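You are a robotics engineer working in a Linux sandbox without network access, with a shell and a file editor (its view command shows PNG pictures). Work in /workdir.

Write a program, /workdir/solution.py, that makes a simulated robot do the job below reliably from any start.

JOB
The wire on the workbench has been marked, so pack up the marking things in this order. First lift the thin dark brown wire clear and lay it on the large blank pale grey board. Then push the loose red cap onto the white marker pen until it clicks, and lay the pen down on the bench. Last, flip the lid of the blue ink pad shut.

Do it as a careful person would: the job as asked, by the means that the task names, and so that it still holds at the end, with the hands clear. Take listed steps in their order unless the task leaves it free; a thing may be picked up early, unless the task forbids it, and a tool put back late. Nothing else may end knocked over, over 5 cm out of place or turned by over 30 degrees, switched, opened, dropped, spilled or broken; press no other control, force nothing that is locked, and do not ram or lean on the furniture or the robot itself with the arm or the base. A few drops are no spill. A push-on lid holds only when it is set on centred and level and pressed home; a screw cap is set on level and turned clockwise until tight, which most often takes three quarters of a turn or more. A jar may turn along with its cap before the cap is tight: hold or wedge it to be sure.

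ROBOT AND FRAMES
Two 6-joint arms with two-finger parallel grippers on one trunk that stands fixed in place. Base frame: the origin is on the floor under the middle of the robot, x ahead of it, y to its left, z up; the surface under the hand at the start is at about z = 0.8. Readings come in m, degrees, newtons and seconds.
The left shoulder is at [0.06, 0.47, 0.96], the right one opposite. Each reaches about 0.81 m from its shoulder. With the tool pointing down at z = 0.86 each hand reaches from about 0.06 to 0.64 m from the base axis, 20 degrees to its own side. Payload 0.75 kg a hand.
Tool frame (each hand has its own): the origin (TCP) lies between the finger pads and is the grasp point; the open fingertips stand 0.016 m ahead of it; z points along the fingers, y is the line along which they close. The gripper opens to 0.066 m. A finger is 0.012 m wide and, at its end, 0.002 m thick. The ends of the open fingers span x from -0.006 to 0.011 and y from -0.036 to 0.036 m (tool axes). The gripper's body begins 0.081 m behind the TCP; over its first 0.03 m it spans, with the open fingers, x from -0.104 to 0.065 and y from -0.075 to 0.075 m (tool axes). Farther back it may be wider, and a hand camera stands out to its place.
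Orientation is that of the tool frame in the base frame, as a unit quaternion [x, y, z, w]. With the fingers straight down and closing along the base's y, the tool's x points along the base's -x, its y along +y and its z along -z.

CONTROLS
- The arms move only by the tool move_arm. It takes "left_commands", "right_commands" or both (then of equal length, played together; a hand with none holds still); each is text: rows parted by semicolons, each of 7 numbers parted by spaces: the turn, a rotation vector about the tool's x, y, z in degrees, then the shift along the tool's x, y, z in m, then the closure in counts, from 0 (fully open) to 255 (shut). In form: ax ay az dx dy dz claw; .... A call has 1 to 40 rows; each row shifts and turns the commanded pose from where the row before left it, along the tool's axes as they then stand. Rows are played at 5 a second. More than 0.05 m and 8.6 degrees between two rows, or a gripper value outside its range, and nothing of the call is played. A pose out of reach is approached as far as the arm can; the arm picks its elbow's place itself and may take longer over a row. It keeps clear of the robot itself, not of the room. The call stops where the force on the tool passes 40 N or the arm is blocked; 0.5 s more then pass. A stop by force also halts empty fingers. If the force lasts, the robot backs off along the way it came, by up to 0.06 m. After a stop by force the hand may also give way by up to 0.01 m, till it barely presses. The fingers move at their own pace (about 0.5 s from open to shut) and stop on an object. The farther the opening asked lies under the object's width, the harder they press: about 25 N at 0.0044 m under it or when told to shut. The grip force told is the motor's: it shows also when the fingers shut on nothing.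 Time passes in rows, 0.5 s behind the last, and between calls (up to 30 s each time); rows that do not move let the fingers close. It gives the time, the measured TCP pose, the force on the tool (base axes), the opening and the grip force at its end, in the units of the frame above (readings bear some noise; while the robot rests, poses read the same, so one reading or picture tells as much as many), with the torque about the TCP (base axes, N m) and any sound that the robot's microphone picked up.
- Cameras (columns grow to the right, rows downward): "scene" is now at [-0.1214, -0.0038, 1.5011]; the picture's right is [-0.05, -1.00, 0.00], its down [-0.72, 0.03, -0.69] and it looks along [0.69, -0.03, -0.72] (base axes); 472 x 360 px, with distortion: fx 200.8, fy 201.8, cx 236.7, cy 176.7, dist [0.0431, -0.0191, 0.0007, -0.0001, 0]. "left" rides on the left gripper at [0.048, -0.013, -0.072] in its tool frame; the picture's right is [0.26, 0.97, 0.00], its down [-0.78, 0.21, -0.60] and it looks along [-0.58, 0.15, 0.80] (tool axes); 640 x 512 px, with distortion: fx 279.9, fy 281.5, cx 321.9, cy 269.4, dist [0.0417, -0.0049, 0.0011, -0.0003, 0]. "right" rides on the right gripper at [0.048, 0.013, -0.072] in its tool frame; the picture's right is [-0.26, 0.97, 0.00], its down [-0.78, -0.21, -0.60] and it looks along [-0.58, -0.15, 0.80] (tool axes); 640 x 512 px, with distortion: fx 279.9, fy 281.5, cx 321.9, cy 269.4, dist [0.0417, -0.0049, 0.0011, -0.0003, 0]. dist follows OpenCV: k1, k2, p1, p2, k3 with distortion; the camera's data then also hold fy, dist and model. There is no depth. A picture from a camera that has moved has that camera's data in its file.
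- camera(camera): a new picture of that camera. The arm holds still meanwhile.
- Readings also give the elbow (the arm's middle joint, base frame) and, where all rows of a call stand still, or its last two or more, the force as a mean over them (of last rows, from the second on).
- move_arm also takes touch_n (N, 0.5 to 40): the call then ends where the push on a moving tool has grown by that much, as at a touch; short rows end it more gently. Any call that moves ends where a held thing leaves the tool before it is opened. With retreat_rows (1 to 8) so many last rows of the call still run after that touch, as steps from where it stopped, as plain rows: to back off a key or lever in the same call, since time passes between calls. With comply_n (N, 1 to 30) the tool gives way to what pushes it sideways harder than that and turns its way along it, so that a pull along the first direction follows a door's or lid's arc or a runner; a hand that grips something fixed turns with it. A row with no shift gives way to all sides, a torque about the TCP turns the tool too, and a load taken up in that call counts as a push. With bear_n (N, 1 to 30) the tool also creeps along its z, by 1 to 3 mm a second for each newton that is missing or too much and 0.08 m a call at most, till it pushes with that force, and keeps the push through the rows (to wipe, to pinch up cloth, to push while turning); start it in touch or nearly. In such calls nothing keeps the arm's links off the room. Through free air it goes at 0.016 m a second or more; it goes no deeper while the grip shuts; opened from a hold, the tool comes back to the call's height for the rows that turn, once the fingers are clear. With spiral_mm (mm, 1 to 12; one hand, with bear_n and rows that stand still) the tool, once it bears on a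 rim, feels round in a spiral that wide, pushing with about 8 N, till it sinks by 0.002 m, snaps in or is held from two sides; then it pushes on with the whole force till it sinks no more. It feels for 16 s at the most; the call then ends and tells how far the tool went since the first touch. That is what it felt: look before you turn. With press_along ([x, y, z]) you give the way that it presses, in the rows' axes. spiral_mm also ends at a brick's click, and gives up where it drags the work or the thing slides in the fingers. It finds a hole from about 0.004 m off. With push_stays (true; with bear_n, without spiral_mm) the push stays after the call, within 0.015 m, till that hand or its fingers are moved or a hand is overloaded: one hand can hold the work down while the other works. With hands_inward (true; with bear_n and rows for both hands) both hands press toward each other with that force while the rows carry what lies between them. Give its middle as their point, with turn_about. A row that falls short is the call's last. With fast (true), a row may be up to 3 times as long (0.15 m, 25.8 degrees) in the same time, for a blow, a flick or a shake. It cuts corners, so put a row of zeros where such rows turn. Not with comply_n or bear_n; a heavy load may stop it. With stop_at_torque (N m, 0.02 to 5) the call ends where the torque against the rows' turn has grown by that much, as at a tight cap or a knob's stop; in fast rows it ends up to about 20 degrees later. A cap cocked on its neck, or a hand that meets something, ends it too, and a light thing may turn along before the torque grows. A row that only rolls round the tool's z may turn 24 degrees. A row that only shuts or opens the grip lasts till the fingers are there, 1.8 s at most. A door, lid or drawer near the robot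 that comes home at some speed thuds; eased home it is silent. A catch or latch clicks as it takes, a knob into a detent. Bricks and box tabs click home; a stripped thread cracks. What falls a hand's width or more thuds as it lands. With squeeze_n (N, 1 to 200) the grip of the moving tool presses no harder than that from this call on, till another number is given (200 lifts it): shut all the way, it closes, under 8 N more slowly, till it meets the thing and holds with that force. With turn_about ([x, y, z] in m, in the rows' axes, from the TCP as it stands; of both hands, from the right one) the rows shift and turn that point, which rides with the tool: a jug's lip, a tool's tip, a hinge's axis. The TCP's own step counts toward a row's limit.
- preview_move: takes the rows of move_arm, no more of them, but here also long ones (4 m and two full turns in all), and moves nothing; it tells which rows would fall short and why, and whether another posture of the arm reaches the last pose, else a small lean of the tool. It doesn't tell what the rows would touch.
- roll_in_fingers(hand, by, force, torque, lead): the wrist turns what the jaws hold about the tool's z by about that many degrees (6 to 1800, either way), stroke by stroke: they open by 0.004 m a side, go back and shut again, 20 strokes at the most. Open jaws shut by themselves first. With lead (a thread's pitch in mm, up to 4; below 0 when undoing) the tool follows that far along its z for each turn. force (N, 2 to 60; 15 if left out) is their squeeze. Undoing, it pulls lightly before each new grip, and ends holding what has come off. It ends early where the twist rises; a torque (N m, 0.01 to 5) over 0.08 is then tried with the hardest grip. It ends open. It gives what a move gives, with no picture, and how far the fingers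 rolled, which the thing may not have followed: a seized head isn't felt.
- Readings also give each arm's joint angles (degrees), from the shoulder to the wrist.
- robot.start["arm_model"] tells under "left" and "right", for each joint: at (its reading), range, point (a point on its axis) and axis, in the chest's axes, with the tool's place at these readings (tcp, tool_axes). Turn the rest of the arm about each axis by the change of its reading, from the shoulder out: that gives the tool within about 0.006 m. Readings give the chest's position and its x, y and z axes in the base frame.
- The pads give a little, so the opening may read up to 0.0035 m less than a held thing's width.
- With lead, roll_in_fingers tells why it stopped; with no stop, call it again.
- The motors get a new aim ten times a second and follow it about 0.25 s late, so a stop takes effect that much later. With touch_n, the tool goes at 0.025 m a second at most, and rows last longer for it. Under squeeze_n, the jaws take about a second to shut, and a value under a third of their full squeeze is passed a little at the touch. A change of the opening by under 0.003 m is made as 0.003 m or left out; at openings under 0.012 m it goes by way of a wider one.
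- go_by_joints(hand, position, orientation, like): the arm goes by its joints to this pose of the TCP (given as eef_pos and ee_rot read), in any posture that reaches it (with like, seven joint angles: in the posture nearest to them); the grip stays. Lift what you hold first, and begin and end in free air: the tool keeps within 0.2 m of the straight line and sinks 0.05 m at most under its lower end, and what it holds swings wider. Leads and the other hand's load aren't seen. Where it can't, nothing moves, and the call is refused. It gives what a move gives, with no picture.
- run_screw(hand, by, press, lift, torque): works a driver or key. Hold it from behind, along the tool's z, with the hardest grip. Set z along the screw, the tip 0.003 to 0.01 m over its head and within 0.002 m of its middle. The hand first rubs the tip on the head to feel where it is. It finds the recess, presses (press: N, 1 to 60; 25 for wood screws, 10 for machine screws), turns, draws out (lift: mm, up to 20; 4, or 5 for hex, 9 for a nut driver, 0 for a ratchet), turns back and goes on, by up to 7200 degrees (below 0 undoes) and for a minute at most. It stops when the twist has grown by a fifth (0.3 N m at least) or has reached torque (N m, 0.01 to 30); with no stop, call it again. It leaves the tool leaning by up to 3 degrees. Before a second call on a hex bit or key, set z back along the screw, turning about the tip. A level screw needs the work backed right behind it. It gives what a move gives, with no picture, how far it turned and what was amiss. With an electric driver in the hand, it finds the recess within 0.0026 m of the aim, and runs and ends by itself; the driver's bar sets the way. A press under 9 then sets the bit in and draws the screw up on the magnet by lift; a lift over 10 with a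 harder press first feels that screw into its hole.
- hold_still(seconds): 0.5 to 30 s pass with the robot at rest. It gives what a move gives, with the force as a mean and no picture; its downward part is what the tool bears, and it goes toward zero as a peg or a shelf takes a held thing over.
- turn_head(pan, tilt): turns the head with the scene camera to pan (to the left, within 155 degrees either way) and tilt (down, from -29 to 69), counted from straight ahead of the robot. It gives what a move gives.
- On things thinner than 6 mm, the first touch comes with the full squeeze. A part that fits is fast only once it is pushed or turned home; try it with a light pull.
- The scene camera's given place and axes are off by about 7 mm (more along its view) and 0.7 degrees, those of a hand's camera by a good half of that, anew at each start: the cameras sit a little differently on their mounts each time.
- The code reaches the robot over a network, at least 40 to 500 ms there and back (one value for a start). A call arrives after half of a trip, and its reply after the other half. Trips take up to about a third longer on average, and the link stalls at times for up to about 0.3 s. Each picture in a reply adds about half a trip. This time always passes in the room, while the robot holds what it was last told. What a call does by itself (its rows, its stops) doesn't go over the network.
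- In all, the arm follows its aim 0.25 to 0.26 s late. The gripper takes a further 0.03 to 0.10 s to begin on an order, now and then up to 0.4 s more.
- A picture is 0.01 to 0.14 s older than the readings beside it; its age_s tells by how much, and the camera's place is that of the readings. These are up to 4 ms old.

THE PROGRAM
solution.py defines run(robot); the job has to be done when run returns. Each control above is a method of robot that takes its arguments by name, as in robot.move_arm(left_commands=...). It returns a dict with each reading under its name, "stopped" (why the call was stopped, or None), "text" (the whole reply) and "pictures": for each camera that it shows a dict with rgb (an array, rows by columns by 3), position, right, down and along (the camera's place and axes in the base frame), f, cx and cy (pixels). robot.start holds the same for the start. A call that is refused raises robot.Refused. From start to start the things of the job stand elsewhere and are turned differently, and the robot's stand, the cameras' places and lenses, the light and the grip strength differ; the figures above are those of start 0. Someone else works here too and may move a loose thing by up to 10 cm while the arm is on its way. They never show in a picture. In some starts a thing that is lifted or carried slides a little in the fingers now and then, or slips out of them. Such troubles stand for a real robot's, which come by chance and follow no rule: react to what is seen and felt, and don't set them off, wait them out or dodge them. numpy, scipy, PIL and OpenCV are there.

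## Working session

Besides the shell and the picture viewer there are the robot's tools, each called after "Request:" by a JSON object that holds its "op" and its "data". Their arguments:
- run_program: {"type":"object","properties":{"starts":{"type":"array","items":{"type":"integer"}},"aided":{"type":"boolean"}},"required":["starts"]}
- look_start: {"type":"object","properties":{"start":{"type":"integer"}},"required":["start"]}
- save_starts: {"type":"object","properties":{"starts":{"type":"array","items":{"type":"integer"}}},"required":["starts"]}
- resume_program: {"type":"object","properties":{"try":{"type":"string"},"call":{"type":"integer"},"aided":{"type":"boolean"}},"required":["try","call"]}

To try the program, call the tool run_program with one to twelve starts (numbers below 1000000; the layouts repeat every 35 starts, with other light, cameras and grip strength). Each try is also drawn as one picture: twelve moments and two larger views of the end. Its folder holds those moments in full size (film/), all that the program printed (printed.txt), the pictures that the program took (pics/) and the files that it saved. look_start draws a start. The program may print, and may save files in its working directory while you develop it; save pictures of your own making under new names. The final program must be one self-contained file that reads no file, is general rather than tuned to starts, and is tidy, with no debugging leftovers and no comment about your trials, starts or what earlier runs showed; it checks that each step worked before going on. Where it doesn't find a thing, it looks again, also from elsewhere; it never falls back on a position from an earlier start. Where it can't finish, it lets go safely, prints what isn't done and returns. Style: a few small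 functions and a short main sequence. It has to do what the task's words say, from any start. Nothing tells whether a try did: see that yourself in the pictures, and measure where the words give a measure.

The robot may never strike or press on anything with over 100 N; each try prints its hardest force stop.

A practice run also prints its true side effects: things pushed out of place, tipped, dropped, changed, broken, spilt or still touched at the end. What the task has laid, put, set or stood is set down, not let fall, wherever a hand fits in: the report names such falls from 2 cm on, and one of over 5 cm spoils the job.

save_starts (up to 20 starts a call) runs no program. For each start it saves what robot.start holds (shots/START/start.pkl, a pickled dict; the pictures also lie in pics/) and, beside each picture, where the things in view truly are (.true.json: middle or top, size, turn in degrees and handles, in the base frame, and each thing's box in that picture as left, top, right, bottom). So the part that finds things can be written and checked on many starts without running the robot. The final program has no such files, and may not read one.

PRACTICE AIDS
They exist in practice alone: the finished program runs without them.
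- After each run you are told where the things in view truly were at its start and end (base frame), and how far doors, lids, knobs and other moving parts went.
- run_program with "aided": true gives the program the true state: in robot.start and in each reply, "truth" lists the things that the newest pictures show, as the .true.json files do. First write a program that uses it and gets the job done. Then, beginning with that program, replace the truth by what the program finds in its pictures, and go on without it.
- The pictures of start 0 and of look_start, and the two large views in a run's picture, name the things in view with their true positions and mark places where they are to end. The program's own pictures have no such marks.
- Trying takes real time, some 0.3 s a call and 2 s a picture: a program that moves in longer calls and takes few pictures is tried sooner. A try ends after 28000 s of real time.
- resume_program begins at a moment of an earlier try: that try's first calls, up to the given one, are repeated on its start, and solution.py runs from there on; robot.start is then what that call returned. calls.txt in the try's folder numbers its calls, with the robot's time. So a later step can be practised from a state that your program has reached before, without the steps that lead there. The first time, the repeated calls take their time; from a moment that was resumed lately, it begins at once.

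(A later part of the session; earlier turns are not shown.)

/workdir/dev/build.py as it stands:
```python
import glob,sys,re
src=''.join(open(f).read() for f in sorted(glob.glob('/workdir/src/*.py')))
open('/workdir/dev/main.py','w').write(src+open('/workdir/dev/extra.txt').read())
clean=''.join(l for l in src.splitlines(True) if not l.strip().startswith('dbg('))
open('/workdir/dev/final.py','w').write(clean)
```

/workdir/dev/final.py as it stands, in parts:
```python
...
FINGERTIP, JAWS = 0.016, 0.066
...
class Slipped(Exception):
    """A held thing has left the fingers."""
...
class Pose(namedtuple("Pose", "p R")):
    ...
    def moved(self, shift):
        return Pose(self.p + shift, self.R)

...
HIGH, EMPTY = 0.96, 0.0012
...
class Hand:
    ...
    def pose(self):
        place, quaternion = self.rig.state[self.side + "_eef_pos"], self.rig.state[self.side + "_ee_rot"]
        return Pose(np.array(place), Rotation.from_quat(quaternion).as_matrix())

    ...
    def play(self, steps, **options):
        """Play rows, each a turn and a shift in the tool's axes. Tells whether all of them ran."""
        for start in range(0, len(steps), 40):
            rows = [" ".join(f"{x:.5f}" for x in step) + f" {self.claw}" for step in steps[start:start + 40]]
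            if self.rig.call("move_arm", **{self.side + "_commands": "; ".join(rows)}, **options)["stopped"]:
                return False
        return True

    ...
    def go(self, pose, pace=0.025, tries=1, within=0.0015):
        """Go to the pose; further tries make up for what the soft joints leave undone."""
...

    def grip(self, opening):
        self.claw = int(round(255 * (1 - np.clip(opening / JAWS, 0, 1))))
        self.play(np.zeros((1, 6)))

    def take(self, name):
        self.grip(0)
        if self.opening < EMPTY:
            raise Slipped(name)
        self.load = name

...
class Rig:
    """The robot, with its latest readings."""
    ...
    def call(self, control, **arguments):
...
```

Request:
{"op": "resume_program", "data": {"try": "059_start405", "call": 25}}

```text
start 405: the program ran to its end; ended at 37 s after 0 calls; force stops 1, the hardest at 40 N; side effects: none; picture: runs/064_start405/film.png
truly, at the start (base frame, m): brown wire middle [0.524, -0.032, 0.803]; blank backing board middle [0.454, 0.231, 0.801], turned -64.0 degrees; marker pen middle [0.299, -0.18, 0.809], turned -90.0 degrees; ink pad lid middle [0.453, -0.266, 0.84], turned to 110.1 degrees (shut 0.0, open 179.0); staple gun middle [0.426, -0.466, 0.811], turned -73.0 degrees; staple gun lever middle [0.382, -0.468, 0.811], turned to -0.0 degrees (shut 0.0, open 26.0); marker cap middle [0.33, -0.05, 0.82], turned -90.0 degrees; ink pad middle [0.459, -0.212, 0.807], turned 174.0 degrees; board offcut middle [0.493, -0.483, 0.801], turned -90.0 degrees; magazine catch middle [0.456, -0.529, 0.811], turned to -0.0 degrees (shut 0.0, open 28.0); board offcut middle [0.419, -0.593, 0.776], turned -90.0 degrees; packing tape roll middle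 [0.411, -0.638, 0.799], turned -90.0 degrees; moulding chip middle [0.458, -0.625, 0.777], turned -90.0 degrees; staple box middle [0.563, -0.618, 0.789], turned 179.0 degrees; moulding length middle [0.665, -0.549, 0.782], turned -1.0 degrees
truly, at the end (base frame, m): brown wire middle [0.524, -0.03, 0.803]; blank backing board middle [0.454, 0.231, 0.801], turned -64.0 degrees; marker pen middle [0.299, -0.18, 0.809], turned -90.0 degrees; ink pad lid middle [0.453, -0.266, 0.84], turned to 110.1 degrees (shut 0.0, open 179.0); ink pad middle [0.459, -0.212, 0.807], turned 174.0 degrees; marker cap middle [0.33, -0.05, 0.82], turned -90.0 degrees; staple gun lever middle [0.382, -0.468, 0.811], turned to -0.0 degrees (shut 0.0, open 26.0); staple gun middle [0.426, -0.466, 0.811], turned -73.0 degrees; magazine catch middle [0.456, -0.529, 0.811], turned to -0.0 degrees (shut 0.0, open 28.0); staple magazine middle [0.462, -0.486, 0.811], slid to 0.0003 (shut 0.0, open 0.09); packing tape roll middle [0.411, -0.638, 0.799], turned -90.0 degrees; board offcut middle [0.419, -0.593, 0.776], turned -90.0 degrees; board offcut middle [0.493, -0.483, 0.801], turned -90.0 degrees; staple box middle [0.563, -0.618, 0.789], turned 179.0 degrees; foam board strip middle [0.463, -0.773, 0.777], turned -37.0 degrees; foam board strip middle [0.457, -0.789, 0.782], turned -37.0 degrees
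truly, parts that move: ink pad lid turns from 0 (shut) to 179 (open) degrees: 110.1 at the start, 110.1 to 110.1 on the way, 110.1 at the end; staple gun lever turns from 0 (shut) to 26 (open) degrees: -0 at the start, -0 to -0 on the way, -0 at the end; magazine catch turns from 0 (shut) to 28 (open) degrees: -0 at the start, -0 to -0 on the way, -0 at the end; staple magazine slides from 0 (shut) to 90 (open) mm: 0.3 at the start, 0.3 to 0.3 on the way, 0.3 at the end
t: 37.1
left_eef_pos: [0.5175, -0.0518, 0.8224]
left_ee_rot: [0.29, 0.89, -0.11, 0.334]
left_ft_force: [-10.5, 13.2, -0.2]
left_mean force: [-14.2, 18.02, 9.49]
left_torque: [-0.3, -0.24, -0.14]
left_opening: 0.0178
left_grip_force: 0.0
left_joint angles: [51.7, 56.9, 0.0, 52.7, -19.5, 31.7, 28.6]
left_elbow: [0.2361, 0.2471, 1.0739]
right_eef_pos: [0.2796, -0.5002, 1.0156]
right_ee_rot: [0.0, 1.0, 0.0, -0.009]
right_ft_force: [-1.9, 0.0, -2.7]
right_mean force: [4.25, -0.74, -0.47]
right_torque: [-0.11, -0.22, -0.01]
right_opening: 0.0659
right_grip_force: 0.1
right_joint angles: [-7.7, -24.8, 0.0, 122.8, -0.1, 83.0, -7.7]
right_elbow: [-0.0109, -0.4599, 1.2568]
left joints allow a turn about the tool's z of: [200.0, -140.0]
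chest position: [0.0001, 0.0001, 0.96]
chest axes: [[1.0, 0.0, 0.0], [0.0, 1.0, 0.0], [0.0, 0.0, 1.0]]
head pan, tilt: [0.1, 48.0]
stops so far: 1, the hardest at 40 N
stopped in row 1 (left hand): the force on the tool passed its limit at 40 N (the readings are from after the stop); the commanded pose is now the measured one
```

```bash
cd /workdir; python3 - <<'E'
p='src/d_hand.py'; s=open(p).read()
old='''    def grip(self, opening):
        self.claw = int(round(255 * (1 - np.clip(opening / JAWS, 0, 1))))
        self.play(np.zeros((1, 6)))

    def take(self, name):
        self.grip(0)
        if self.opening < EMPTY:
            raise Slipped(name)
'''
new='''    def grip(self, opening):
        """Set the fingers, and again if a stop by force has halted them. Tells whether they ran to the end."""
        self.claw = int(round(255 * (1 - np.clip(opening / JAWS, 0, 1))))
        return any(self.play(np.zeros((1, 6))) for _ in range(3))

    def take(self, name):
        if not self.grip(0) or self.opening < EMPTY:
            raise Slipped(name)
'''
assert old in s
open(p,'w').write(s.replace(old,new))
E
python3 dev/build.py; diff dev/cand_058.py dev/final.py
cat > solution.py <<'E'
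import sys; sys.path.insert(0,'/workdir/dev')
import final as N, numpy as np
def run(robot):
    rig=N.Rig(robot); h=rig.left; call=rig.call
    def logged(c,**a):
        r=call(c,**a); print(c,r['stopped'],r['left_eef_pos'],r['left_ft_force'],r['left_opening'],r['left_grip_force']); return r
    rig.call=logged
    h.take('wire'); h.go(h.pose.moved(0.1*N.UP),pace=0.012)
E
```

```text
726a727
>         """Set the fingers, and again if a stop by force has halted them. Tells whether they ran to the end."""
728c729
<         self.play(np.zeros((1, 6)))
---
>         return any(self.play(np.zeros((1, 6))) for _ in range(3))
731,732c732
<         self.grip(0)
<         if self.opening < EMPTY:
---
>         if not self.grip(0) or self.opening < EMPTY:
```

Request:
{"op": "resume_program", "data": {"try": "059_start405", "call": 24}}

```text
start 405: the program ran to its end; ended at 40 s after 2 calls; force stops 0; side effects: brown wire is still touched; picture: runs/065_start405/film.png
truly, at the start (base frame, m): brown wire middle [0.524, -0.032, 0.803]; blank backing board middle [0.454, 0.231, 0.801], turned -64.0 degrees; marker pen middle [0.299, -0.18, 0.809], turned -90.0 degrees; ink pad lid middle [0.453, -0.266, 0.84], turned to 110.1 degrees (shut 0.0, open 179.0); staple gun middle [0.426, -0.466, 0.811], turned -73.0 degrees; staple gun lever middle [0.382, -0.468, 0.811], turned to -0.0 degrees (shut 0.0, open 26.0); marker cap middle [0.33, -0.05, 0.82], turned -90.0 degrees; ink pad middle [0.459, -0.212, 0.807], turned 174.0 degrees; board offcut middle [0.493, -0.483, 0.801], turned -90.0 degrees; magazine catch middle [0.456, -0.529, 0.811], turned to -0.0 degrees (shut 0.0, open 28.0); board offcut middle [0.419, -0.593, 0.776], turned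 -90.0 degrees; packing tape roll middle [0.411, -0.638, 0.799], turned -90.0 degrees; moulding chip middle [0.458, -0.625, 0.777], turned -90.0 degrees; staple box middle [0.563, -0.618, 0.789], turned 179.0 degrees; moulding length middle [0.665, -0.549, 0.782], turned -1.0 degrees
truly, at the end (base frame, m): brown wire middle [0.518, -0.032, 0.851]; blank backing board middle [0.454, 0.231, 0.801], turned -64.0 degrees; marker pen middle [0.299, -0.18, 0.809], turned -90.0 degrees; ink pad lid middle [0.453, -0.266, 0.84], turned to 110.1 degrees (shut 0.0, open 179.0); ink pad middle [0.459, -0.212, 0.807], turned 174.0 degrees; marker cap middle [0.33, -0.05, 0.82], turned -90.0 degrees; staple gun lever middle [0.382, -0.468, 0.811], turned to -0.0 degrees (shut 0.0, open 26.0); staple gun middle [0.426, -0.466, 0.811], turned -73.0 degrees; magazine catch middle [0.456, -0.529, 0.811], turned to -0.0 degrees (shut 0.0, open 28.0); staple magazine middle [0.462, -0.486, 0.811], slid to 0.0003 (shut 0.0, open 0.09); packing tape roll middle [0.411, -0.638, 0.799], turned -90.0 degrees; board offcut middle [0.419, -0.593, 0.776], turned -90.0 degrees; board offcut middle [0.493, -0.483, 0.801], turned -90.0 degrees; staple box middle [0.563, -0.618, 0.789], turned 179.0 degrees; foam board strip middle [0.463, -0.773, 0.777], turned -37.0 degrees; foam board strip middle [0.457, -0.789, 0.782], turned -37.0 degrees
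truly, parts that move: ink pad lid turns from 0 (shut) to 179 (open) degrees: 110.1 at the start, 110.1 to 110.1 on the way, 110.1 at the end; staple gun lever turns from 0 (shut) to 26 (open) degrees: -0 at the start, -0 to -0 on the way, -0 at the end; magazine catch turns from 0 (shut) to 28 (open) degrees: -0 at the start, -0 to -0 on the way, -0 at the end; staple magazine slides from 0 (shut) to 90 (open) mm: 0.3 at the start, 0.3 to 0.3 on the way, 0.3 at the end
move_arm None [0.5202, -0.0497, 0.8222] [-8.9, 13.2, 6.3] 0.0033 22.7
move_arm None [0.515, -0.0466, 0.8833] [-1.3, 4.1, -8.4] 0.0033 23.0
```

Request:
{"op": "resume_program", "data": {"try": "059_start405", "call": 25}}

```text
start 405: the program ran to its end; ended at 41 s after 2 calls; force stops 1, the hardest at 40 N; side effects: brown wire is still touched; picture: runs/066_start405/film.png
truly, at the start (base frame, m): brown wire middle [0.524, -0.032, 0.803]; blank backing board middle [0.454, 0.231, 0.801], turned -64.0 degrees; marker pen middle [0.299, -0.18, 0.809], turned -90.0 degrees; ink pad lid middle [0.453, -0.266, 0.84], turned to 110.1 degrees (shut 0.0, open 179.0); staple gun middle [0.426, -0.466, 0.811], turned -73.0 degrees; staple gun lever middle [0.382, -0.468, 0.811], turned to -0.0 degrees (shut 0.0, open 26.0); marker cap middle [0.33, -0.05, 0.82], turned -90.0 degrees; ink pad middle [0.459, -0.212, 0.807], turned 174.0 degrees; board offcut middle [0.493, -0.483, 0.801], turned -90.0 degrees; magazine catch middle [0.456, -0.529, 0.811], turned to -0.0 degrees (shut 0.0, open 28.0); board offcut middle [0.419, -0.593, 0.776], turned -90.0 degrees; packing tape roll middle [0.411, -0.638, 0.799], turned -90.0 degrees; moulding chip middle [0.458, -0.625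, 0.777], turned -90.0 degrees; staple box middle [0.563, -0.618, 0.789], turned 179.0 degrees; moulding length middle [0.665, -0.549, 0.782], turned -1.0 degrees
truly, at the end (base frame, m): brown wire middle [0.52, -0.037, 0.865]; blank backing board middle [0.454, 0.231, 0.801], turned -64.0 degrees; marker pen middle [0.299, -0.18, 0.809], turned -90.0 degrees; ink pad lid middle [0.453, -0.266, 0.84], turned to 110.1 degrees (shut 0.0, open 179.0); ink pad middle [0.459, -0.212, 0.807], turned 174.0 degrees; marker cap middle [0.33, -0.05, 0.82], turned -90.0 degrees; staple gun lever middle [0.382, -0.468, 0.811], turned to -0.0 degrees (shut 0.0, open 26.0); staple gun middle [0.426, -0.466, 0.811], turned -73.0 degrees; magazine catch middle [0.456, -0.529, 0.811], turned to -0.0 degrees (shut 0.0, open 28.0); staple magazine middle [0.462, -0.486, 0.811], slid to 0.0003 (shut 0.0, open 0.09); packing tape roll middle [0.411, -0.638, 0.799], turned -90.0 degrees; board offcut middle [0.419, -0.593, 0.776], turned -90.0 degrees; board offcut middle [0.493, -0.483, 0.801], turned -90.0 degrees; staple box middle [0.563, -0.618, 0.789], turned 179.0 degrees; foam board strip middle [0.463, -0.773, 0.777], turned -37.0 degrees; foam board strip middle [0.457, -0.789, 0.782], turned -37.0 degrees
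truly, parts that move: ink pad lid turns from 0 (shut) to 179 (open) degrees: 110.1 at the start, 110.1 to 110.1 on the way, 110.1 at the end; staple gun lever turns from 0 (shut) to 26 (open) degrees: -0 at the start, -0 to -0 on the way, -0 at the end; magazine catch turns from 0 (shut) to 28 (open) degrees: -0 at the start, -0 to -0 on the way, -0 at the end; staple magazine slides from 0 (shut) to 90 (open) mm: 0.3 at the start, 0.3 to 0.3 on the way, 0.3 at the end
move_arm None [0.5173, -0.0518, 0.8222] [2.6, -4.9, 0.4] 0.0033 23.0
move_arm None [0.5161, -0.0485, 0.8986] [-2.9, 2.5, -8.8] 0.0033 23.3
```

```bash
cd /workdir; cp dev/final.py solution.py; cp dev/final.py dev/cand_067.py; python3 -c "import ast;ast.parse(open('solution.py').read())"; awk 'length>120' solution.py | wc -l; grep -n -i -E "dbg|trial|earlier|start [0-9]|open\(|pickle|truth|import " solution.py; grep -n "print(" solution.py; sed -n 1,40p solution.py
```

```text
0
7:from collections import namedtuple
8:from contextlib import suppress
10:import cv2
11:import numpy as np
12:from scipy import ndimage
13:from scipy.spatial.transform import Rotation
1385:            print(f"Trying again: {trouble}.")
1409:        print(f"Stopped: {reason}. Not done: " + "; ".join(text for _, text in todo) + ".")
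"""Pack up the marking things: wire onto the board, cap onto the pen, ink pad shut.

Each thing is found from the head's camera and then, closely, from the camera of the hand that goes for it.
The left hand moves the wire and holds the cap; the right hand holds the pen and shuts the lid.
Lengths are in metres and angles in degrees. The main sequence is run, at the end.
"""
from collections import namedtuple
from contextlib import suppress

import cv2
import numpy as np
from scipy import ndimage
from scipy.spatial.transform import Rotation

UP = np.array([0.0, 0.0, 1.0])
BENCH = 0.8
SHOULDER = {"left": np.array([0.06, 0.47, 0.96]), "right": np.array([0.06, -0.47, 0.96])}
UPPER_ARM, FOREARM, WRIST = 0.306, 0.3, 0.2
FINGERTIP, JAWS = 0.016, 0.066


class Failed(Exception):
    """A step can't be finished."""


class Slipped(Exception):
    """A held thing has left the fingers."""

    def __init__(self, name):
        super().__init__(f"the {name} is not in the fingers")


# ---------------------------------------------------------------- geometry

class Pose(namedtuple("Pose", "p R")):
    """A place p and the axes R (as columns) of a tool or a thing."""

    def __call__(self, points):
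        return np.asarray(points) @ self.R.T + self.p
```

Request:
{"op": "run_program", "data": {"starts": [408,409,410,411,412,413,414,415,416,417,418,419]}}

```text
start 408: the program ran to its end; ended at 224 s after 168 calls; force stops 0; side effects: none; picture: runs/067_start408/film.png
truly, at the start (base frame, m): brown wire middle [0.524, 0.018, 0.803]; blank backing board middle [0.455, 0.358, 0.801], turned 155.0 degrees; marker pen middle [0.299, -0.13, 0.809], turned -90.0 degrees; ink pad lid middle [0.364, -0.298, 0.84], turned to 110.1 degrees (shut 0.0, open 179.0); marker cap middle [0.33, 0.0, 0.82], turned -90.0 degrees; staple gun middle [0.426, -0.416, 0.811], turned -73.0 degrees; staple gun lever middle [0.382, -0.418, 0.811], turned to -0.0 degrees (shut 0.0, open 26.0); ink pad middle [0.394, -0.252, 0.807], turned 148.0 degrees; magazine catch middle [0.456, -0.479, 0.811], turned to -0.0 degrees (shut 0.0, open 28.0); board offcut middle [0.493, -0.433, 0.801], turned -90.0 degrees; board offcut middle [0.419, -0.543, 0.776], turned -90.0 degrees; packing tape roll middle [0.411, -0.588, 0.799], turned -90.0 degrees; moulding chip middle [0.458, -0.575, 0.777], turned -90.0 degrees; staple box middle [0.563, -0.568, 0.789], turned 179.0 degrees; moulding length middle [0.665, -0.499, 0.782], turned -1.0 degrees
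truly, at the end (base frame, m): brown wire middle [0.471, 0.389, 0.806]; blank backing board middle [0.454, 0.358, 0.801], turned 155.0 degrees; marker pen middle [0.33, -0.135, 0.809], turned 89.0 degrees; ink pad lid middle [0.393, -0.252, 0.814], turned to -0.0 degrees (shut 0.0, open 179.0); staple gun lever middle [0.382, -0.418, 0.811], turned to -0.0 degrees (shut 0.0, open 26.0); staple gun middle [0.426, -0.416, 0.811], turned -73.0 degrees; packing tape roll middle [0.411, -0.588, 0.799], turned -90.0 degrees; magazine catch middle [0.456, -0.479, 0.811], turned to -0.0 degrees (shut 0.0, open 28.0); staple magazine middle [0.462, -0.436, 0.811], slid to 0.0003 (shut 0.0, open 0.09); board offcut middle [0.419, -0.543, 0.776], turned -90.0 degrees; board offcut middle [0.493, -0.433, 0.801], turned -90.0 degrees; ink pad middle [0.393, -0.252, 0.807], turned 149.0 degrees; staple box middle [0.563, -0.568, 0.789], turned 179.0 degrees; foam board strip middle [0.463, -0.723, 0.777], turned -37.0 degrees; foam board strip middle [0.457, -0.739, 0.782], turned -37.0 degrees; foam board strip middle [0.422, -0.76, 0.782], turned -37.0 degrees
truly, parts that move: ink pad lid turns from 0 (shut) to 179 (open) degrees: 110.1 at the start, -0 to 110.1 on the way, -0 at the end; staple gun lever turns from 0 (shut) to 26 (open) degrees: -0 at the start, -0 to -0 on the way, -0 at the end; magazine catch turns from 0 (shut) to 28 (open) degrees: -0 at the start, -0 to -0 on the way, -0 at the end; staple magazine slides from 0 (shut) to 90 (open) mm: 0.3 at the start, 0.3 to 0.3 on the way, 0.3 at the end

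start 409: the program ran to its end; ended at 212 s after 167 calls; force stops 0; side effects: none; picture: runs/067_start409/film.png
truly, at the start (base frame, m): brown wire middle [0.524, -0.032, 0.803]; blank backing board middle [0.62, 0.275, 0.801], turned 39.0 degrees; marker pen middle [0.299, -0.18, 0.809], turned -90.0 degrees; ink pad lid middle [0.618, -0.298, 0.84], turned to 110.1 degrees (shut 0.0, open 179.0); marker cap middle [0.33, -0.05, 0.82], turned -90.0 degrees; staple gun middle [0.426, -0.466, 0.811], turned -73.0 degrees; staple gun lever middle [0.382, -0.468, 0.811], turned to -0.0 degrees (shut 0.0, open 26.0); staple magazine middle [0.462, -0.486, 0.811], slid to 0.0003 (shut 0.0, open 0.09); board offcut middle [0.493, -0.483, 0.801], turned -90.0 degrees; magazine catch middle [0.456, -0.529, 0.811], turned to -0.0 degrees (shut 0.0, open 28.0); ink pad middle [0.573, -0.329, 0.807], turned -55.0 degrees; board offcut middle [0.419, -0.593, 0.776], turned -90.0 degrees; packing tape roll middle [0.411, -0.638, 0.799], turned -90.0 degrees; moulding chip middle [0.458, -0.625, 0.777], turned -90.0 degrees; staple box middle [0.563, -0.618, 0.789], turned 179.0 degrees; moulding length middle [0.665, -0.549, 0.782], turned -1.0 degrees
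truly, at the end (base frame, m): brown wire middle [0.628, 0.249, 0.806]; blank backing board middle [0.627, 0.268, 0.801], turned 39.0 degrees; marker pen middle [0.323, -0.176, 0.809], turned -90.0 degrees; ink pad lid middle [0.563, -0.333, 0.814], turned to -0.0 degrees (shut 0.0, open 179.0); staple gun lever middle [0.382, -0.468, 0.811], turned to -0.0 degrees (shut 0.0, open 26.0); staple gun middle [0.426, -0.466, 0.811], turned -73.0 degrees; magazine catch middle [0.456, -0.529, 0.811], turned to -0.0 degrees (shut 0.0, open 28.0); staple magazine middle [0.462, -0.486, 0.811], slid to 0.0003 (shut 0.0, open 0.09); packing tape roll middle [0.411, -0.638, 0.799], turned -90.0 degrees; board offcut middle [0.419, -0.593, 0.776], turned -90.0 degrees; board offcut middle [0.493, -0.483, 0.801], turned -90.0 degrees; staple box middle [0.563, -0.618, 0.789], turned 179.0 degrees; marker cap middle [0.269, -0.175, 0.809], turned 90.0 degrees; ink pad middle [0.563, -0.333, 0.807], turned -55.0 degrees; foam board strip middle [0.463, -0.773, 0.777], turned -37.0 degrees; foam board strip middle [0.457, -0.789, 0.782], turned -37.0 degrees
truly, parts that move: ink pad lid turns from 0 (shut) to 179 (open) degrees: 110.1 at the start, -0 to 115.4 on the way, -0 at the end; staple gun lever turns from 0 (shut) to 26 (open) degrees: -0 at the start, -0 to -0 on the way, -0 at the end; staple magazine slides from 0 (shut) to 90 (open) mm: 0.3 at the start, 0.3 to 0.3 on the way, 0.3 at the end; magazine catch turns from 0 (shut) to 28 (open) degrees: -0 at the start, -0 to -0 on the way, -0 at the end

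start 410: the program ran to its end; ended at 223 s after 165 calls; force stops 0; side effects: none; picture: runs/067_start410/film.png
truly, at the start (base frame, m): brown wire middle [0.524, -0.032, 0.803]; blank backing board middle [0.531, 0.279, 0.801], turned -30.0 degrees; marker pen middle [0.299, -0.18, 0.809], turned -90.0 degrees; ink pad lid middle [0.492, -0.141, 0.84], turned to 110.1 degrees (shut 0.0, open 179.0); marker cap middle [0.33, -0.05, 0.82], turned -90.0 degrees; ink pad middle [0.439, -0.154, 0.807], turned -76.0 degrees; staple gun middle [0.426, -0.466, 0.811], turned -73.0 degrees; staple gun lever middle [0.382, -0.468, 0.811], turned to -0.0 degrees (shut 0.0, open 26.0); staple magazine middle [0.462, -0.486, 0.811], slid to 0.0003 (shut 0.0, open 0.09); magazine catch middle [0.456, -0.529, 0.811], turned to -0.0 degrees (shut 0.0, open 28.0)
truly, at the end (base frame, m): brown wire middle [0.515, 0.27, 0.806]; blank backing board middle [0.53, 0.279, 0.801], turned -30.0 degrees; marker pen middle [0.321, -0.175, 0.809], turned -90.0 degrees; ink pad lid middle [0.433, -0.158, 0.814], turned to -0.0 degrees (shut 0.0, open 179.0); staple gun lever middle [0.382, -0.468, 0.811], turned to -0.0 degrees (shut 0.0, open 26.0); staple gun middle [0.426, -0.466, 0.811], turned -73.0 degrees; magazine catch middle [0.456, -0.529, 0.811], turned to -0.0 degrees (shut 0.0, open 28.0); staple magazine middle [0.462, -0.486, 0.811], slid to 0.0003 (shut 0.0, open 0.09); packing tape roll middle [0.411, -0.638, 0.799], turned -90.0 degrees; board offcut middle [0.419, -0.593, 0.776], turned -90.0 degrees; board offcut middle [0.493, -0.483, 0.801], turned -90.0 degrees; staple box middle [0.563, -0.618, 0.789], turned 179.0 degrees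; marker cap middle [0.267, -0.175, 0.809], turned 90.0 degrees; foam board strip middle [0.463, -0.773, 0.777], turned -37.0 degrees; foam board strip middle [0.457, -0.789, 0.782], turned -37.0 degrees; foam board strip middle [0.422, -0.81, 0.782], turned -37.0 degrees
truly, parts that move: ink pad lid turns from 0 (shut) to 179 (open) degrees: 110.1 at the start, -0 to 110.1 on the way, -0 at the end; staple gun lever turns from 0 (shut) to 26 (open) degrees: -0 at the start, -0 to -0 on the way, -0 at the end; staple magazine slides from 0 (shut) to 90 (open) mm: 0.3 at the start, 0.3 to 0.3 on the way, 0.3 at the end; magazine catch turns from 0 (shut) to 28 (open) degrees: -0 at the start, -0 to -0 on the way, -0 at the end

start 411: the program ran to its end; ended at 227 s after 164 calls; force stops 0; side effects: none; picture: runs/067_start411/film.png
truly, at the start (base frame, m): brown wire middle [0.524, -0.082, 0.803]; blank backing board middle [0.417, 0.235, 0.801], turned 169.0 degrees; marker pen middle [0.299, -0.23, 0.809], turned -90.0 degrees; ink pad lid middle [0.364, -0.253, 0.84], turned to 110.1 degrees (shut 0.0, open 179.0); marker cap middle [0.33, -0.1, 0.82], turned -90.0 degrees; ink pad middle [0.418, -0.247, 0.807], turned 96.0 degrees; staple gun lever middle [0.382, -0.518, 0.811], turned to -0.0 degrees (shut 0.0, open 26.0); staple gun middle [0.426, -0.516, 0.811], turned -73.0 degrees; magazine catch middle [0.456, -0.579, 0.811], turned to -0.0 degrees (shut 0.0, open 28.0)
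truly, at the end (base frame, m): brown wire middle [0.407, 0.238, 0.806]; blank backing board middle [0.417, 0.244, 0.801], turned 169.0 degrees; marker pen middle [0.304, -0.194, 0.809], turned -90.0 degrees; ink pad lid middle [0.421, -0.248, 0.814], turned to -0.0 degrees (shut 0.0, open 179.0); staple gun lever middle [0.382, -0.518, 0.811], turned to -0.0 degrees (shut 0.0, open 26.0); staple gun middle [0.426, -0.516, 0.811], turned -73.0 degrees; staple magazine middle [0.462, -0.536, 0.811], slid to 0.0003 (shut 0.0, open 0.09); magazine catch middle [0.456, -0.579, 0.811], turned to -0.0 degrees (shut 0.0, open 28.0); board offcut middle [0.493, -0.533, 0.801], turned -90.0 degrees; board offcut middle [0.419, -0.643, 0.776], turned -90.0 degrees; packing tape roll middle [0.411, -0.688, 0.799], turned -90.0 degrees; ink pad middle [0.421, -0.248, 0.807], turned 94.0 degrees; marker cap middle [0.25, -0.194, 0.809], turned 90.0 degrees; staple box middle [0.563, -0.668, 0.789], turned 179.0 degrees; foam board strip middle [0.463, -0.823, 0.777], turned -37.0 degrees; board offcut middle [0.087, -0.745, 0.701], turned -90.0 degrees
truly, parts that move: ink pad lid turns from 0 (shut) to 179 (open) degrees: 110.1 at the start, -0 to 110.1 on the way, -0 at the end; staple gun lever turns from 0 (shut) to 26 (open) degrees: -0 at the start, -0 to -0 on the way, -0 at the end; magazine catch turns from 0 (shut) to 28 (open) degrees: -0 at the start, -0 to -0 on the way, -0 at the end; staple magazine slides from 0 (shut) to 90 (open) mm: 0.3 at the start, 0.3 to 0.3 on the way, 0.3 at the end

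start 412: the program ran to its end; ended at 210 s after 167 calls; force stops 0; side effects: none; picture: runs/067_start412/film.png
truly, at the start (base frame, m): brown wire middle [0.524, -0.032, 0.803]; blank backing board middle [0.562, 0.227, 0.801], turned -172.0 degrees; marker pen middle [0.299, -0.18, 0.809], turned -90.0 degrees; ink pad lid middle [0.446, -0.288, 0.84], turned to 110.1 degrees (shut 0.0, open 179.0); marker cap middle [0.33, -0.05, 0.82], turned -90.0 degrees; staple gun middle [0.426, -0.466, 0.811], turned -73.0 degrees; staple gun lever middle [0.382, -0.468, 0.811], turned to -0.0 degrees (shut 0.0, open 26.0); ink pad middle [0.454, -0.234, 0.807], turned 172.0 degrees; staple magazine middle [0.462, -0.486, 0.811], slid to 0.0003 (shut 0.0, open 0.09); magazine catch middle [0.456, -0.529, 0.811], turned to -0.0 degrees (shut 0.0, open 28.0); board offcut middle [0.419, -0.593, 0.776], turned -90.0 degrees; packing tape roll middle [0.411, -0.638, 0.799], turned -90.0 degrees; moulding chip middle [0.458, -0.625, 0.777], turned -90.0 degrees
truly, at the end (base frame, m): brown wire middle [0.553, 0.248, 0.806]; blank backing board middle [0.56, 0.233, 0.801], turned -172.0 degrees; marker pen middle [0.324, -0.165, 0.809], turned -76.0 degrees; ink pad lid middle [0.454, -0.233, 0.814], turned to -0.0 degrees (shut 0.0, open 179.0); staple gun lever middle [0.382, -0.468, 0.811], turned to -0.0 degrees (shut 0.0, open 26.0); staple gun middle [0.426, -0.466, 0.811], turned -73.0 degrees; magazine catch middle [0.456, -0.529, 0.811], turned to -0.0 degrees (shut 0.0, open 28.0); staple magazine middle [0.462, -0.486, 0.811], slid to 0.0003 (shut 0.0, open 0.09); packing tape roll middle [0.411, -0.638, 0.799], turned -90.0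 degrees; board offcut middle [0.419, -0.593, 0.776], turned -90.0 degrees; board offcut middle [0.493, -0.483, 0.801], turned -90.0 degrees; ink pad middle [0.454, -0.233, 0.807], turned 172.0 degrees; marker cap middle [0.272, -0.179, 0.809], turned 104.0 degrees; staple box middle [0.563, -0.618, 0.789], turned 179.0 degrees; foam board strip middle [0.463, -0.773, 0.777], turned -37.0 degrees; foam board strip middle [0.457, -0.789, 0.782], turned -37.0 degrees
truly, parts that move: ink pad lid turns from 0 (shut) to 179 (open) degrees: 110.1 at the start, -0 to 110.1 on the way, -0 at the end; staple gun lever turns from 0 (shut) to 26 (open) degrees: -0 at the start, -0 to -0 on the way, -0 at the end; staple magazine slides from 0 (shut) to 90 (open) mm: 0.3 at the start, 0.3 to 0.3 on the way, 0.3 at the end; magazine catch turns from 0 (shut) to 28 (open) degrees: -0 at the start, -0 to -0 on the way, -0 at the end

start 413: the program ran to its end; ended at 237 s after 172 calls; force stops 0; side effects: none; picture: runs/067_start413/film.png
truly, at the start (base frame, m): brown wire middle [0.524, -0.032, 0.803]; blank backing board middle [0.613, 0.284, 0.801], turned -117.0 degrees; marker pen middle [0.299, -0.18, 0.809], turned -90.0 degrees; ink pad lid middle [0.534, -0.268, 0.84], turned to 110.1 degrees (shut 0.0, open 179.0); marker cap middle [0.33, -0.05, 0.82], turned -90.0 degrees; staple gun middle [0.426, -0.466, 0.811], turned -73.0 degrees; staple gun lever middle [0.382, -0.468, 0.811], turned to -0.0 degrees (shut 0.0, open 26.0); staple magazine middle [0.462, -0.486, 0.811], slid to 0.0003 (shut 0.0, open 0.09); ink pad middle [0.513, -0.218, 0.807], turned -157.0 degrees; magazine catch middle [0.456, -0.529, 0.811], turned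 to -0.0 degrees (shut 0.0, open 28.0); board offcut middle [0.419, -0.593, 0.776], turned -90.0 degrees; packing tape roll middle [0.411, -0.638, 0.799], turned -90.0 degrees; moulding chip middle [0.458, -0.625, 0.777], turned -90.0 degrees
truly, at the end (base frame, m): brown wire middle [0.608, 0.291, 0.806]; blank backing board middle [0.614, 0.289, 0.801], turned -117.0 degrees; marker pen middle [0.325, -0.179, 0.809], turned -90.0 degrees; ink pad lid middle [0.511, -0.216, 0.814], turned to -0.0 degrees (shut 0.0, open 179.0); staple gun lever middle [0.382, -0.468, 0.811], turned to -0.0 degrees (shut 0.0, open 26.0); staple gun middle [0.426, -0.466, 0.811], turned -73.0 degrees; magazine catch middle [0.456, -0.529, 0.811], turned to -0.0 degrees (shut 0.0, open 28.0); staple magazine middle [0.462, -0.486, 0.811], slid to 0.0003 (shut 0.0, open 0.09); packing tape roll middle [0.411, -0.638, 0.799], turned -90.0 degrees; board offcut middle [0.419, -0.593, 0.776], turned -90.0 degrees; board offcut middle [0.493, -0.483, 0.801], turned -90.0 degrees; marker cap middle [0.271, -0.179, 0.809], turned 90.0 degrees; staple box middle [0.563, -0.618, 0.789], turned 179.0 degrees; foam board strip middle [0.463, -0.773, 0.777], turned -37.0 degrees; foam board strip middle [0.457, -0.789, 0.782], turned -37.0 degrees; foam board strip middle [0.422, -0.81, 0.782], turned -37.0 degrees
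truly, parts that move: ink pad lid turns from 0 (shut) to 179 (open) degrees: 110.1 at the start, -0 to 110.1 on the way, -0 at the end; staple gun lever turns from 0 (shut) to 26 (open) degrees: -0 at the start, -0 to -0 on the way, -0 at the end; staple magazine slides from 0 (shut) to 90 (open) mm: 0.3 at the start, 0.3 to 0.3 on the way, 0.3 at the end; magazine catch turns from 0 (shut) to 28 (open) degrees: -0 at the start, -0 to -0 on the way, -0 at the end

start 414: the program ran to its end; ended at 236 s after 171 calls; force stops 0; side effects: none; picture: runs/067_start414/film.png
truly, at the start (base frame, m): brown wire middle [0.524, -0.032, 0.803]; blank backing board middle [0.557, 0.303, 0.801], turned -54.0 degrees; marker pen middle [0.299, -0.18, 0.809], turned -90.0 degrees; ink pad lid middle [0.491, -0.351, 0.84], turned to 110.1 degrees (shut 0.0, open 179.0); marker cap middle [0.33, -0.05, 0.82], turned -90.0 degrees; staple gun middle [0.426, -0.466, 0.811], turned -73.0 degrees; staple gun lever middle [0.382, -0.468, 0.811], turned to -0.0 degrees (shut 0.0, open 26.0); staple magazine middle [0.462, -0.486, 0.811], slid to 0.0003 (shut 0.0, open 0.09); ink pad middle [0.545, -0.356, 0.807], turned 85.0 degrees; board offcut middle [0.493, -0.483, 0.801], turned -90.0 degrees; magazine catch middle [0.456, -0.529, 0.811], turned to -0.0 degrees (shut 0.0, open 28.0); board offcut middle [0.419, -0.593, 0.776], turned -90.0 degrees; packing tape roll middle [0.411, -0.638, 0.799], turned -90.0 degrees; moulding chip middle [0.458, -0.625, 0.777], turned -90.0 degrees; staple box middle [0.563, -0.618, 0.789], turned 179.0 degrees; moulding length middle [0.665, -0.549, 0.782], turned -1.0 degrees
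truly, at the end (base frame, m): brown wire middle [0.555, 0.317, 0.806]; blank backing board middle [0.556, 0.303, 0.801], turned -54.0 degrees; marker pen middle [0.325, -0.179, 0.809], turned -91.0 degrees; ink pad lid middle [0.545, -0.357, 0.814], turned to -0.0 degrees (shut 0.0, open 179.0); staple gun lever middle [0.382, -0.468, 0.811], turned to -0.0 degrees (shut 0.0, open 26.0); staple gun middle [0.426, -0.466, 0.811], turned -73.0 degrees; magazine catch middle [0.456, -0.529, 0.811], turned to -0.0 degrees (shut 0.0, open 28.0); staple magazine middle [0.462, -0.486, 0.811], slid to 0.0003 (shut 0.0, open 0.09); packing tape roll middle [0.411, -0.638, 0.799], turned -90.0 degrees; board offcut middle [0.419, -0.593, 0.776], turned -90.0 degrees; board offcut middle [0.493, -0.483, 0.801], turned -90.0 degrees; ink pad middle [0.545, -0.357, 0.807], turned 84.0 degrees; staple box middle [0.563, -0.618, 0.789], turned 179.0 degrees; marker cap middle [0.271, -0.178, 0.809], turned 89.0 degrees; foam board strip middle [0.463, -0.773, 0.777], turned -37.0 degrees; foam board strip middle [0.457, -0.789, 0.782], turned -37.0 degrees
truly, parts that move: ink pad lid turns from 0 (shut) to 179 (open) degrees: 110.1 at the start, -0 to 110.1 on the way, -0 at the end; staple gun lever turns from 0 (shut) to 26 (open) degrees: -0 at the start, -0 to -0 on the way, -0 at the end; staple magazine slides from 0 (shut) to 90 (open) mm: 0.3 at the start, 0.3 to 0.3 on the way, 0.3 at the end; magazine catch turns from 0 (shut) to 28 (open) degrees: -0 at the start, -0 to -0 on the way, -0 at the end

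start 415: the program ran to its end; ended at 282 s after 170 calls; force stops 0; side effects: none; picture: runs/067_start415/film.png
truly, at the start (base frame, m): brown wire middle [0.524, -0.032, 0.803]; blank backing board middle [0.443, 0.31, 0.801], turned -55.0 degrees; marker pen middle [0.299, -0.18, 0.809], turned -90.0 degrees; ink pad lid middle [0.559, -0.402, 0.84], turned to 110.1 degrees (shut 0.0, open 179.0); marker cap middle [0.33, -0.05, 0.82], turned -90.0 degrees; staple gun middle [0.426, -0.466, 0.811], turned -73.0 degrees; staple gun lever middle [0.382, -0.468, 0.811], turned to -0.0 degrees (shut 0.0, open 26.0); staple magazine middle [0.462, -0.486, 0.811], slid to 0.0003 (shut 0.0, open 0.09); board offcut middle [0.493, -0.483, 0.801], turned -90.0 degrees; magazine catch middle [0.456, -0.529, 0.811], turned to -0.0 degrees (shut 0.0, open 28.0); ink pad middle [0.579, -0.351, 0.807], turned 159.0 degrees; board offcut middle [0.419, -0.593, 0.776], turned -90.0 degrees; packing tape roll middle [0.411, -0.638, 0.799], turned -90.0 degrees; moulding chip middle [0.458, -0.625, 0.777], turned -90.0 degrees; staple box middle [0.563, -0.618, 0.789], turned 179.0 degrees; moulding length middle [0.665, -0.549, 0.782], turned -1.0 degrees
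truly, at the end (base frame, m): brown wire middle [0.429, 0.294, 0.806]; blank backing board middle [0.443, 0.31, 0.801], turned -55.0 degrees; marker pen middle [0.32, -0.179, 0.809], turned -90.0 degrees; ink pad lid middle [0.58, -0.348, 0.814], turned to -0.0 degrees (shut 0.0, open 179.0); staple gun lever middle [0.382, -0.468, 0.811], turned to -0.0 degrees (shut 0.0, open 26.0); staple gun middle [0.426, -0.466, 0.811], turned -73.0 degrees; magazine catch middle [0.456, -0.529, 0.811], turned to -0.0 degrees (shut 0.0, open 28.0); staple magazine middle [0.462, -0.486, 0.811], slid to 0.0003 (shut 0.0, open 0.09); packing tape roll middle [0.411, -0.638, 0.799], turned -90.0 degrees; board offcut middle [0.419, -0.593, 0.776], turned -90.0 degrees; board offcut middle [0.493, -0.483, 0.801], turned -90.0 degrees; staple box middle [0.563, -0.618, 0.789], turned 179.0 degrees; marker cap middle [0.266, -0.178, 0.809], turned 90.0 degrees; ink pad middle [0.58, -0.348, 0.807], turned 160.0 degrees; foam board strip middle [0.463, -0.773, 0.777], turned -37.0 degrees; foam board strip middle [0.457, -0.789, 0.782], turned -37.0 degrees
truly, parts that move: ink pad lid turns from 0 (shut) to 179 (open) degrees: 110.1 at the start, -0 to 110.1 on the way, -0 at the end; staple gun lever turns from 0 (shut) to 26 (open) degrees: -0 at the start, -0 to -0 on the way, -0 at the end; staple magazine slides from 0 (shut) to 90 (open) mm: 0.3 at the start, 0.3 to 0.3 on the way, 0.3 at the end; magazine catch turns from 0 (shut) to 28 (open) degrees: -0 at the start, -0 to -0 on the way, -0 at the end

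start 416: the program ran to its end; ended at 219 s after 162 calls; force stops 0; side effects: none; picture: runs/067_start416/film.png
truly, at the start (base frame, m): brown wire middle [0.524, 0.018, 0.803]; blank backing board middle [0.636, 0.311, 0.801], turned -130.0 degrees; marker pen middle [0.299, -0.13, 0.809], turned -90.0 degrees; ink pad lid middle [0.481, -0.133, 0.84], turned to 110.1 degrees (shut 0.0, open 179.0); marker cap middle [0.33, 0.0, 0.82], turned -90.0 degrees; ink pad middle [0.517, -0.173, 0.807], turned 42.0 degrees; staple gun middle [0.426, -0.416, 0.811], turned -73.0 degrees; staple gun lever middle [0.382, -0.418, 0.811], turned to -0.0 degrees (shut 0.0, open 26.0); staple magazine middle [0.462, -0.436, 0.811], slid to 0.0003 (shut 0.0, open 0.09); magazine catch middle [0.456, -0.479, 0.811], turned to -0.0 degrees (shut 0.0, open 28.0); board offcut middle [0.419, -0.543, 0.776], turned -90.0 degrees
truly, at the end (base frame, m): brown wire middle [0.626, 0.285, 0.806]; blank backing board middle [0.642, 0.307, 0.801], turned -129.0 degrees; marker pen middle [0.327, -0.132, 0.809], turned -90.0 degrees; ink pad lid middle [0.518, -0.177, 0.814], turned to -0.0 degrees (shut 0.0, open 179.0); staple gun lever middle [0.382, -0.418, 0.811], turned to -0.0 degrees (shut 0.0, open 26.0); staple gun middle [0.426, -0.416, 0.811], turned -73.0 degrees; packing tape roll middle [0.411, -0.588, 0.799], turned -90.0 degrees; magazine catch middle [0.456, -0.479, 0.811], turned to -0.0 degrees (shut 0.0, open 28.0); board offcut middle [0.419, -0.543, 0.776], turned -90.0 degrees; staple magazine middle [0.462, -0.436, 0.811], slid to 0.0003 (shut 0.0, open 0.09); board offcut middle [0.493, -0.433, 0.801], turned -90.0 degrees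; staple box middle [0.563, -0.568, 0.789], turned 179.0 degrees; foam board strip middle [0.463, -0.723, 0.777], turned -37.0 degrees; foam board strip middle [0.422, -0.76, 0.782], turned -37.0 degrees; foam board strip middle [0.457, -0.739, 0.782], turned -37.0 degrees; foam board strip middle [0.443, -0.758, 0.777], turned -37.0 degrees
truly, parts that move: ink pad lid turns from 0 (shut) to 179 (open) degrees: 110.1 at the start, -0 to 110.1 on the way, -0 at the end; staple gun lever turns from 0 (shut) to 26 (open) degrees: -0 at the start, -0 to -0 on the way, -0 at the end; staple magazine slides from 0 (shut) to 90 (open) mm: 0.3 at the start, 0.3 to 0.3 on the way, 0.3 at the end; magazine catch turns from 0 (shut) to 28 (open) degrees: -0 at the start, -0 to -0 on the way, -0 at the end

start 417: the program ran to its end; ended at 221 s after 177 calls; force stops 0; side effects: none; picture: runs/067_start417/film.png
truly, at the start (base frame, m): brown wire middle [0.574, -0.082, 0.803]; blank backing board middle [0.471, 0.191, 0.801], turned -82.0 degrees; marker pen middle [0.349, -0.23, 0.809], turned -90.0 degrees; ink pad lid middle [0.403, -0.406, 0.84], turned to 110.1 degrees (shut 0.0, open 179.0); marker cap middle [0.38, -0.1, 0.82], turned -90.0 degrees; ink pad middle [0.416, -0.353, 0.807], turned 166.0 degrees; staple gun lever middle [0.432, -0.518, 0.811], turned to -0.0 degrees (shut 0.0, open 26.0); staple gun middle [0.476, -0.516, 0.811], turned -73.0 degrees; board offcut middle [0.543, -0.533, 0.801], turned -90.0 degrees; packing tape roll middle [0.461, -0.688, 0.799], turned -90.0 degrees
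truly, at the end (base frame, m): brown wire middle [0.464, 0.197, 0.806]; blank backing board middle [0.467, 0.191, 0.801], turned -82.0 degrees; marker pen middle [0.377, -0.231, 0.809], turned -91.0 degrees; ink pad lid middle [0.414, -0.351, 0.814], turned to -0.0 degrees (shut 0.0, open 179.0); staple gun lever middle [0.432, -0.518, 0.811], turned to -0.0 degrees (shut 0.0, open 26.0); staple gun middle [0.476, -0.516, 0.811], turned -73.0 degrees; ink pad middle [0.414, -0.351, 0.807], turned 167.0 degrees; staple magazine middle [0.512, -0.536, 0.811], slid to 0.0003 (shut 0.0, open 0.09); magazine catch middle [0.506, -0.579, 0.811], turned to -0.0 degrees (shut 0.0, open 28.0); board offcut middle [0.469, -0.643, 0.776], turned -90.0 degrees; marker cap middle [0.323, -0.23, 0.809], turned 89.0 degrees; board offcut middle [0.543, -0.533, 0.801], turned -90.0 degrees; packing tape roll middle [0.461, -0.688, 0.799], turned -90.0 degrees; moulding chip middle [0.508, -0.675, 0.777], turned -90.0 degrees; board offcut middle [0.137, -0.745, 0.701], turned -90.0 degrees; staple box middle [0.613, -0.668, 0.789], turned 179.0 degrees
truly, parts that move: ink pad lid turns from 0 (shut) to 179 (open) degrees: 110.1 at the start, -0 to 110.1 on the way, -0 at the end; staple gun lever turns from 0 (shut) to 26 (open) degrees: -0 at the start, -0 to -0 on the way, -0 at the end; magazine catch turns from 0 (shut) to 28 (open) degrees: -0 at the start, -0 to -0 on the way, -0 at the end; staple magazine slides from 0 (shut) to 90 (open) mm: 0.3 at the start, 0.3 to 0.3 on the way, 0.3 at the end

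start 418: the program ran to its end; ended at 222 s after 168 calls; force stops 0; side effects: none; picture: runs/067_start418/film.png
truly, at the start (base frame, m): brown wire middle [0.524, -0.082, 0.803]; blank backing board middle [0.55, 0.233, 0.801], turned 23.0 degrees; marker pen middle [0.299, -0.23, 0.809], turned -90.0 degrees; ink pad lid middle [0.634, -0.298, 0.84], turned to 110.1 degrees (shut 0.0, open 179.0); staple gun middle [0.426, -0.516, 0.811], turned -73.0 degrees; staple gun lever middle [0.382, -0.518, 0.811], turned to -0.0 degrees (shut 0.0, open 26.0); marker cap middle [0.33, -0.1, 0.82], turned -90.0 degrees; staple magazine middle [0.462, -0.536, 0.811], slid to 0.0003 (shut 0.0, open 0.09); board offcut middle [0.493, -0.533, 0.801], turned -90.0 degrees; magazine catch middle [0.456, -0.579, 0.811], turned to -0.0 degrees (shut 0.0, open 28.0); ink pad middle [0.584, -0.275, 0.807], turned -114.0 degrees; board offcut middle [0.419, -0.643, 0.776], turned -90.0 degrees; packing tape roll middle [0.411, -0.688, 0.799], turned -90.0 degrees; moulding chip middle [0.458, -0.675, 0.777], turned -90.0 degrees; staple box middle [0.563, -0.668, 0.789], turned 179.0 degrees; moulding length middle [0.665, -0.599, 0.782], turned -1.0 degrees
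truly, at the end (base frame, m): brown wire middle [0.545, 0.235, 0.806]; blank backing board middle [0.55, 0.233, 0.801], turned 23.0 degrees; marker pen middle [0.325, -0.229, 0.809], turned -90.0 degrees; ink pad lid middle [0.575, -0.276, 0.814], turned to -0.0 degrees (shut 0.0, open 179.0); staple gun lever middle [0.382, -0.518, 0.811], turned to -0.0 degrees (shut 0.0, open 26.0); staple gun middle [0.426, -0.516, 0.811], turned -73.0 degrees; staple magazine middle [0.462, -0.536, 0.811], slid to 0.0003 (shut 0.0, open 0.09); magazine catch middle [0.456, -0.579, 0.811], turned to -0.0 degrees (shut 0.0, open 28.0); board offcut middle [0.493, -0.533, 0.801], turned -90.0 degrees; board offcut middle [0.419, -0.643, 0.776], turned -90.0 degrees; packing tape roll middle [0.411, -0.688, 0.799], turned -90.0 degrees; marker cap middle [0.271, -0.23, 0.809], turned 90.0 degrees; staple box middle [0.563, -0.668, 0.789], turned 179.0 degrees; ink pad middle [0.575, -0.276, 0.807], turned -117.0 degrees; foam board strip middle [0.463, -0.823, 0.777], turned -37.0 degrees; foam board strip middle [0.457, -0.839, 0.782], turned -37.0 degrees
truly, parts that move: ink pad lid turns from 0 (shut) to 179 (open) degrees: 110.1 at the start, -0 to 110.1 on the way, -0 at the end; staple gun lever turns from 0 (shut) to 26 (open) degrees: -0 at the start, -0 to -0 on the way, -0 at the end; staple magazine slides from 0 (shut) to 90 (open) mm: 0.3 at the start, 0.3 to 0.3 on the way, 0.3 at the end; magazine catch turns from 0 (shut) to 28 (open) degrees: -0 at the start, -0 to -0 on the way, -0 at the end

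start 419: the program ran to its end; ended at 249 s after 168 calls; force stops 0; side effects: none; picture: runs/067_start419/film.png
truly, at the start (base frame, m): brown wire middle [0.524, -0.032, 0.803]; blank backing board middle [0.42, 0.299, 0.801], turned 94.0 degrees; marker pen middle [0.299, -0.18, 0.809], turned -90.0 degrees; ink pad lid middle [0.454, -0.242, 0.84], turned to 110.1 degrees (shut 0.0, open 179.0); marker cap middle [0.33, -0.05, 0.82], turned -90.0 degrees; staple gun middle [0.426, -0.466, 0.811], turned -73.0 degrees; staple magazine middle [0.462, -0.486, 0.811], slid to 0.0003 (shut 0.0, open 0.09); ink pad middle [0.454, -0.297, 0.807], turned 0.0 degrees; staple gun lever middle [0.382, -0.468, 0.811], turned to -0.0 degrees (shut 0.0, open 26.0); board offcut middle [0.493, -0.483, 0.801], turned -90.0 degrees; magazine catch middle [0.456, -0.529, 0.811], turned to -0.0 degrees (shut 0.0, open 28.0); board offcut middle [0.419, -0.593, 0.776], turned -90.0 degrees; packing tape roll middle [0.411, -0.638, 0.799], turned -90.0 degrees; moulding chip middle [0.458, -0.625, 0.777], turned -90.0 degrees; staple box middle [0.563, -0.618, 0.789], turned 179.0 degrees; moulding length middle [0.665, -0.549, 0.782], turned -1.0 degrees
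truly, at the end (base frame, m): brown wire middle [0.416, 0.291, 0.806]; blank backing board middle [0.42, 0.299, 0.801], turned 94.0 degrees; marker pen middle [0.314, -0.176, 0.809], turned -73.0 degrees; ink pad lid middle [0.453, -0.299, 0.814], turned to -0.0 degrees (shut 0.0, open 179.0); staple gun lever middle [0.382, -0.468, 0.811], turned to -0.0 degrees (shut 0.0, open 26.0); staple gun middle [0.426, -0.466, 0.811], turned -73.0 degrees; magazine catch middle [0.456, -0.529, 0.811], turned to -0.0 degrees (shut 0.0, open 28.0); staple magazine middle [0.462, -0.486, 0.811], slid to 0.0003 (shut 0.0, open 0.09); packing tape roll middle [0.411, -0.638, 0.799], turned -90.0 degrees; board offcut middle [0.419, -0.593, 0.776], turned -90.0 degrees; board offcut middle [0.493, -0.483, 0.801], turned -90.0 degrees; ink pad middle [0.453, -0.299, 0.807], turned 0.0 degrees; marker cap middle [0.262, -0.192, 0.809], turned 107.0 degrees; staple box middle [0.563, -0.618, 0.789], turned 179.0 degrees; foam board strip middle [0.463, -0.773, 0.777], turned -37.0 degrees; foam board strip middle [0.457, -0.789, 0.782], turned -37.0 degrees
truly, parts that move: ink pad lid turns from 0 (shut) to 179 (open) degrees: 110.1 at the start, -0 to 110.1 on the way, -0 at the end; staple magazine slides from 0 (shut) to 90 (open) mm: 0.3 at the start, 0.3 to 0.3 on the way, 0.3 at the end; staple gun lever turns from 0 (shut) to 26 (open) degrees: -0 at the start, -0 to -0 on the way, -0 at the end; magazine catch turns from 0 (shut) to 28 (open) degrees: -0 at the start, -0 to -0 on the way, -0 at the end
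```

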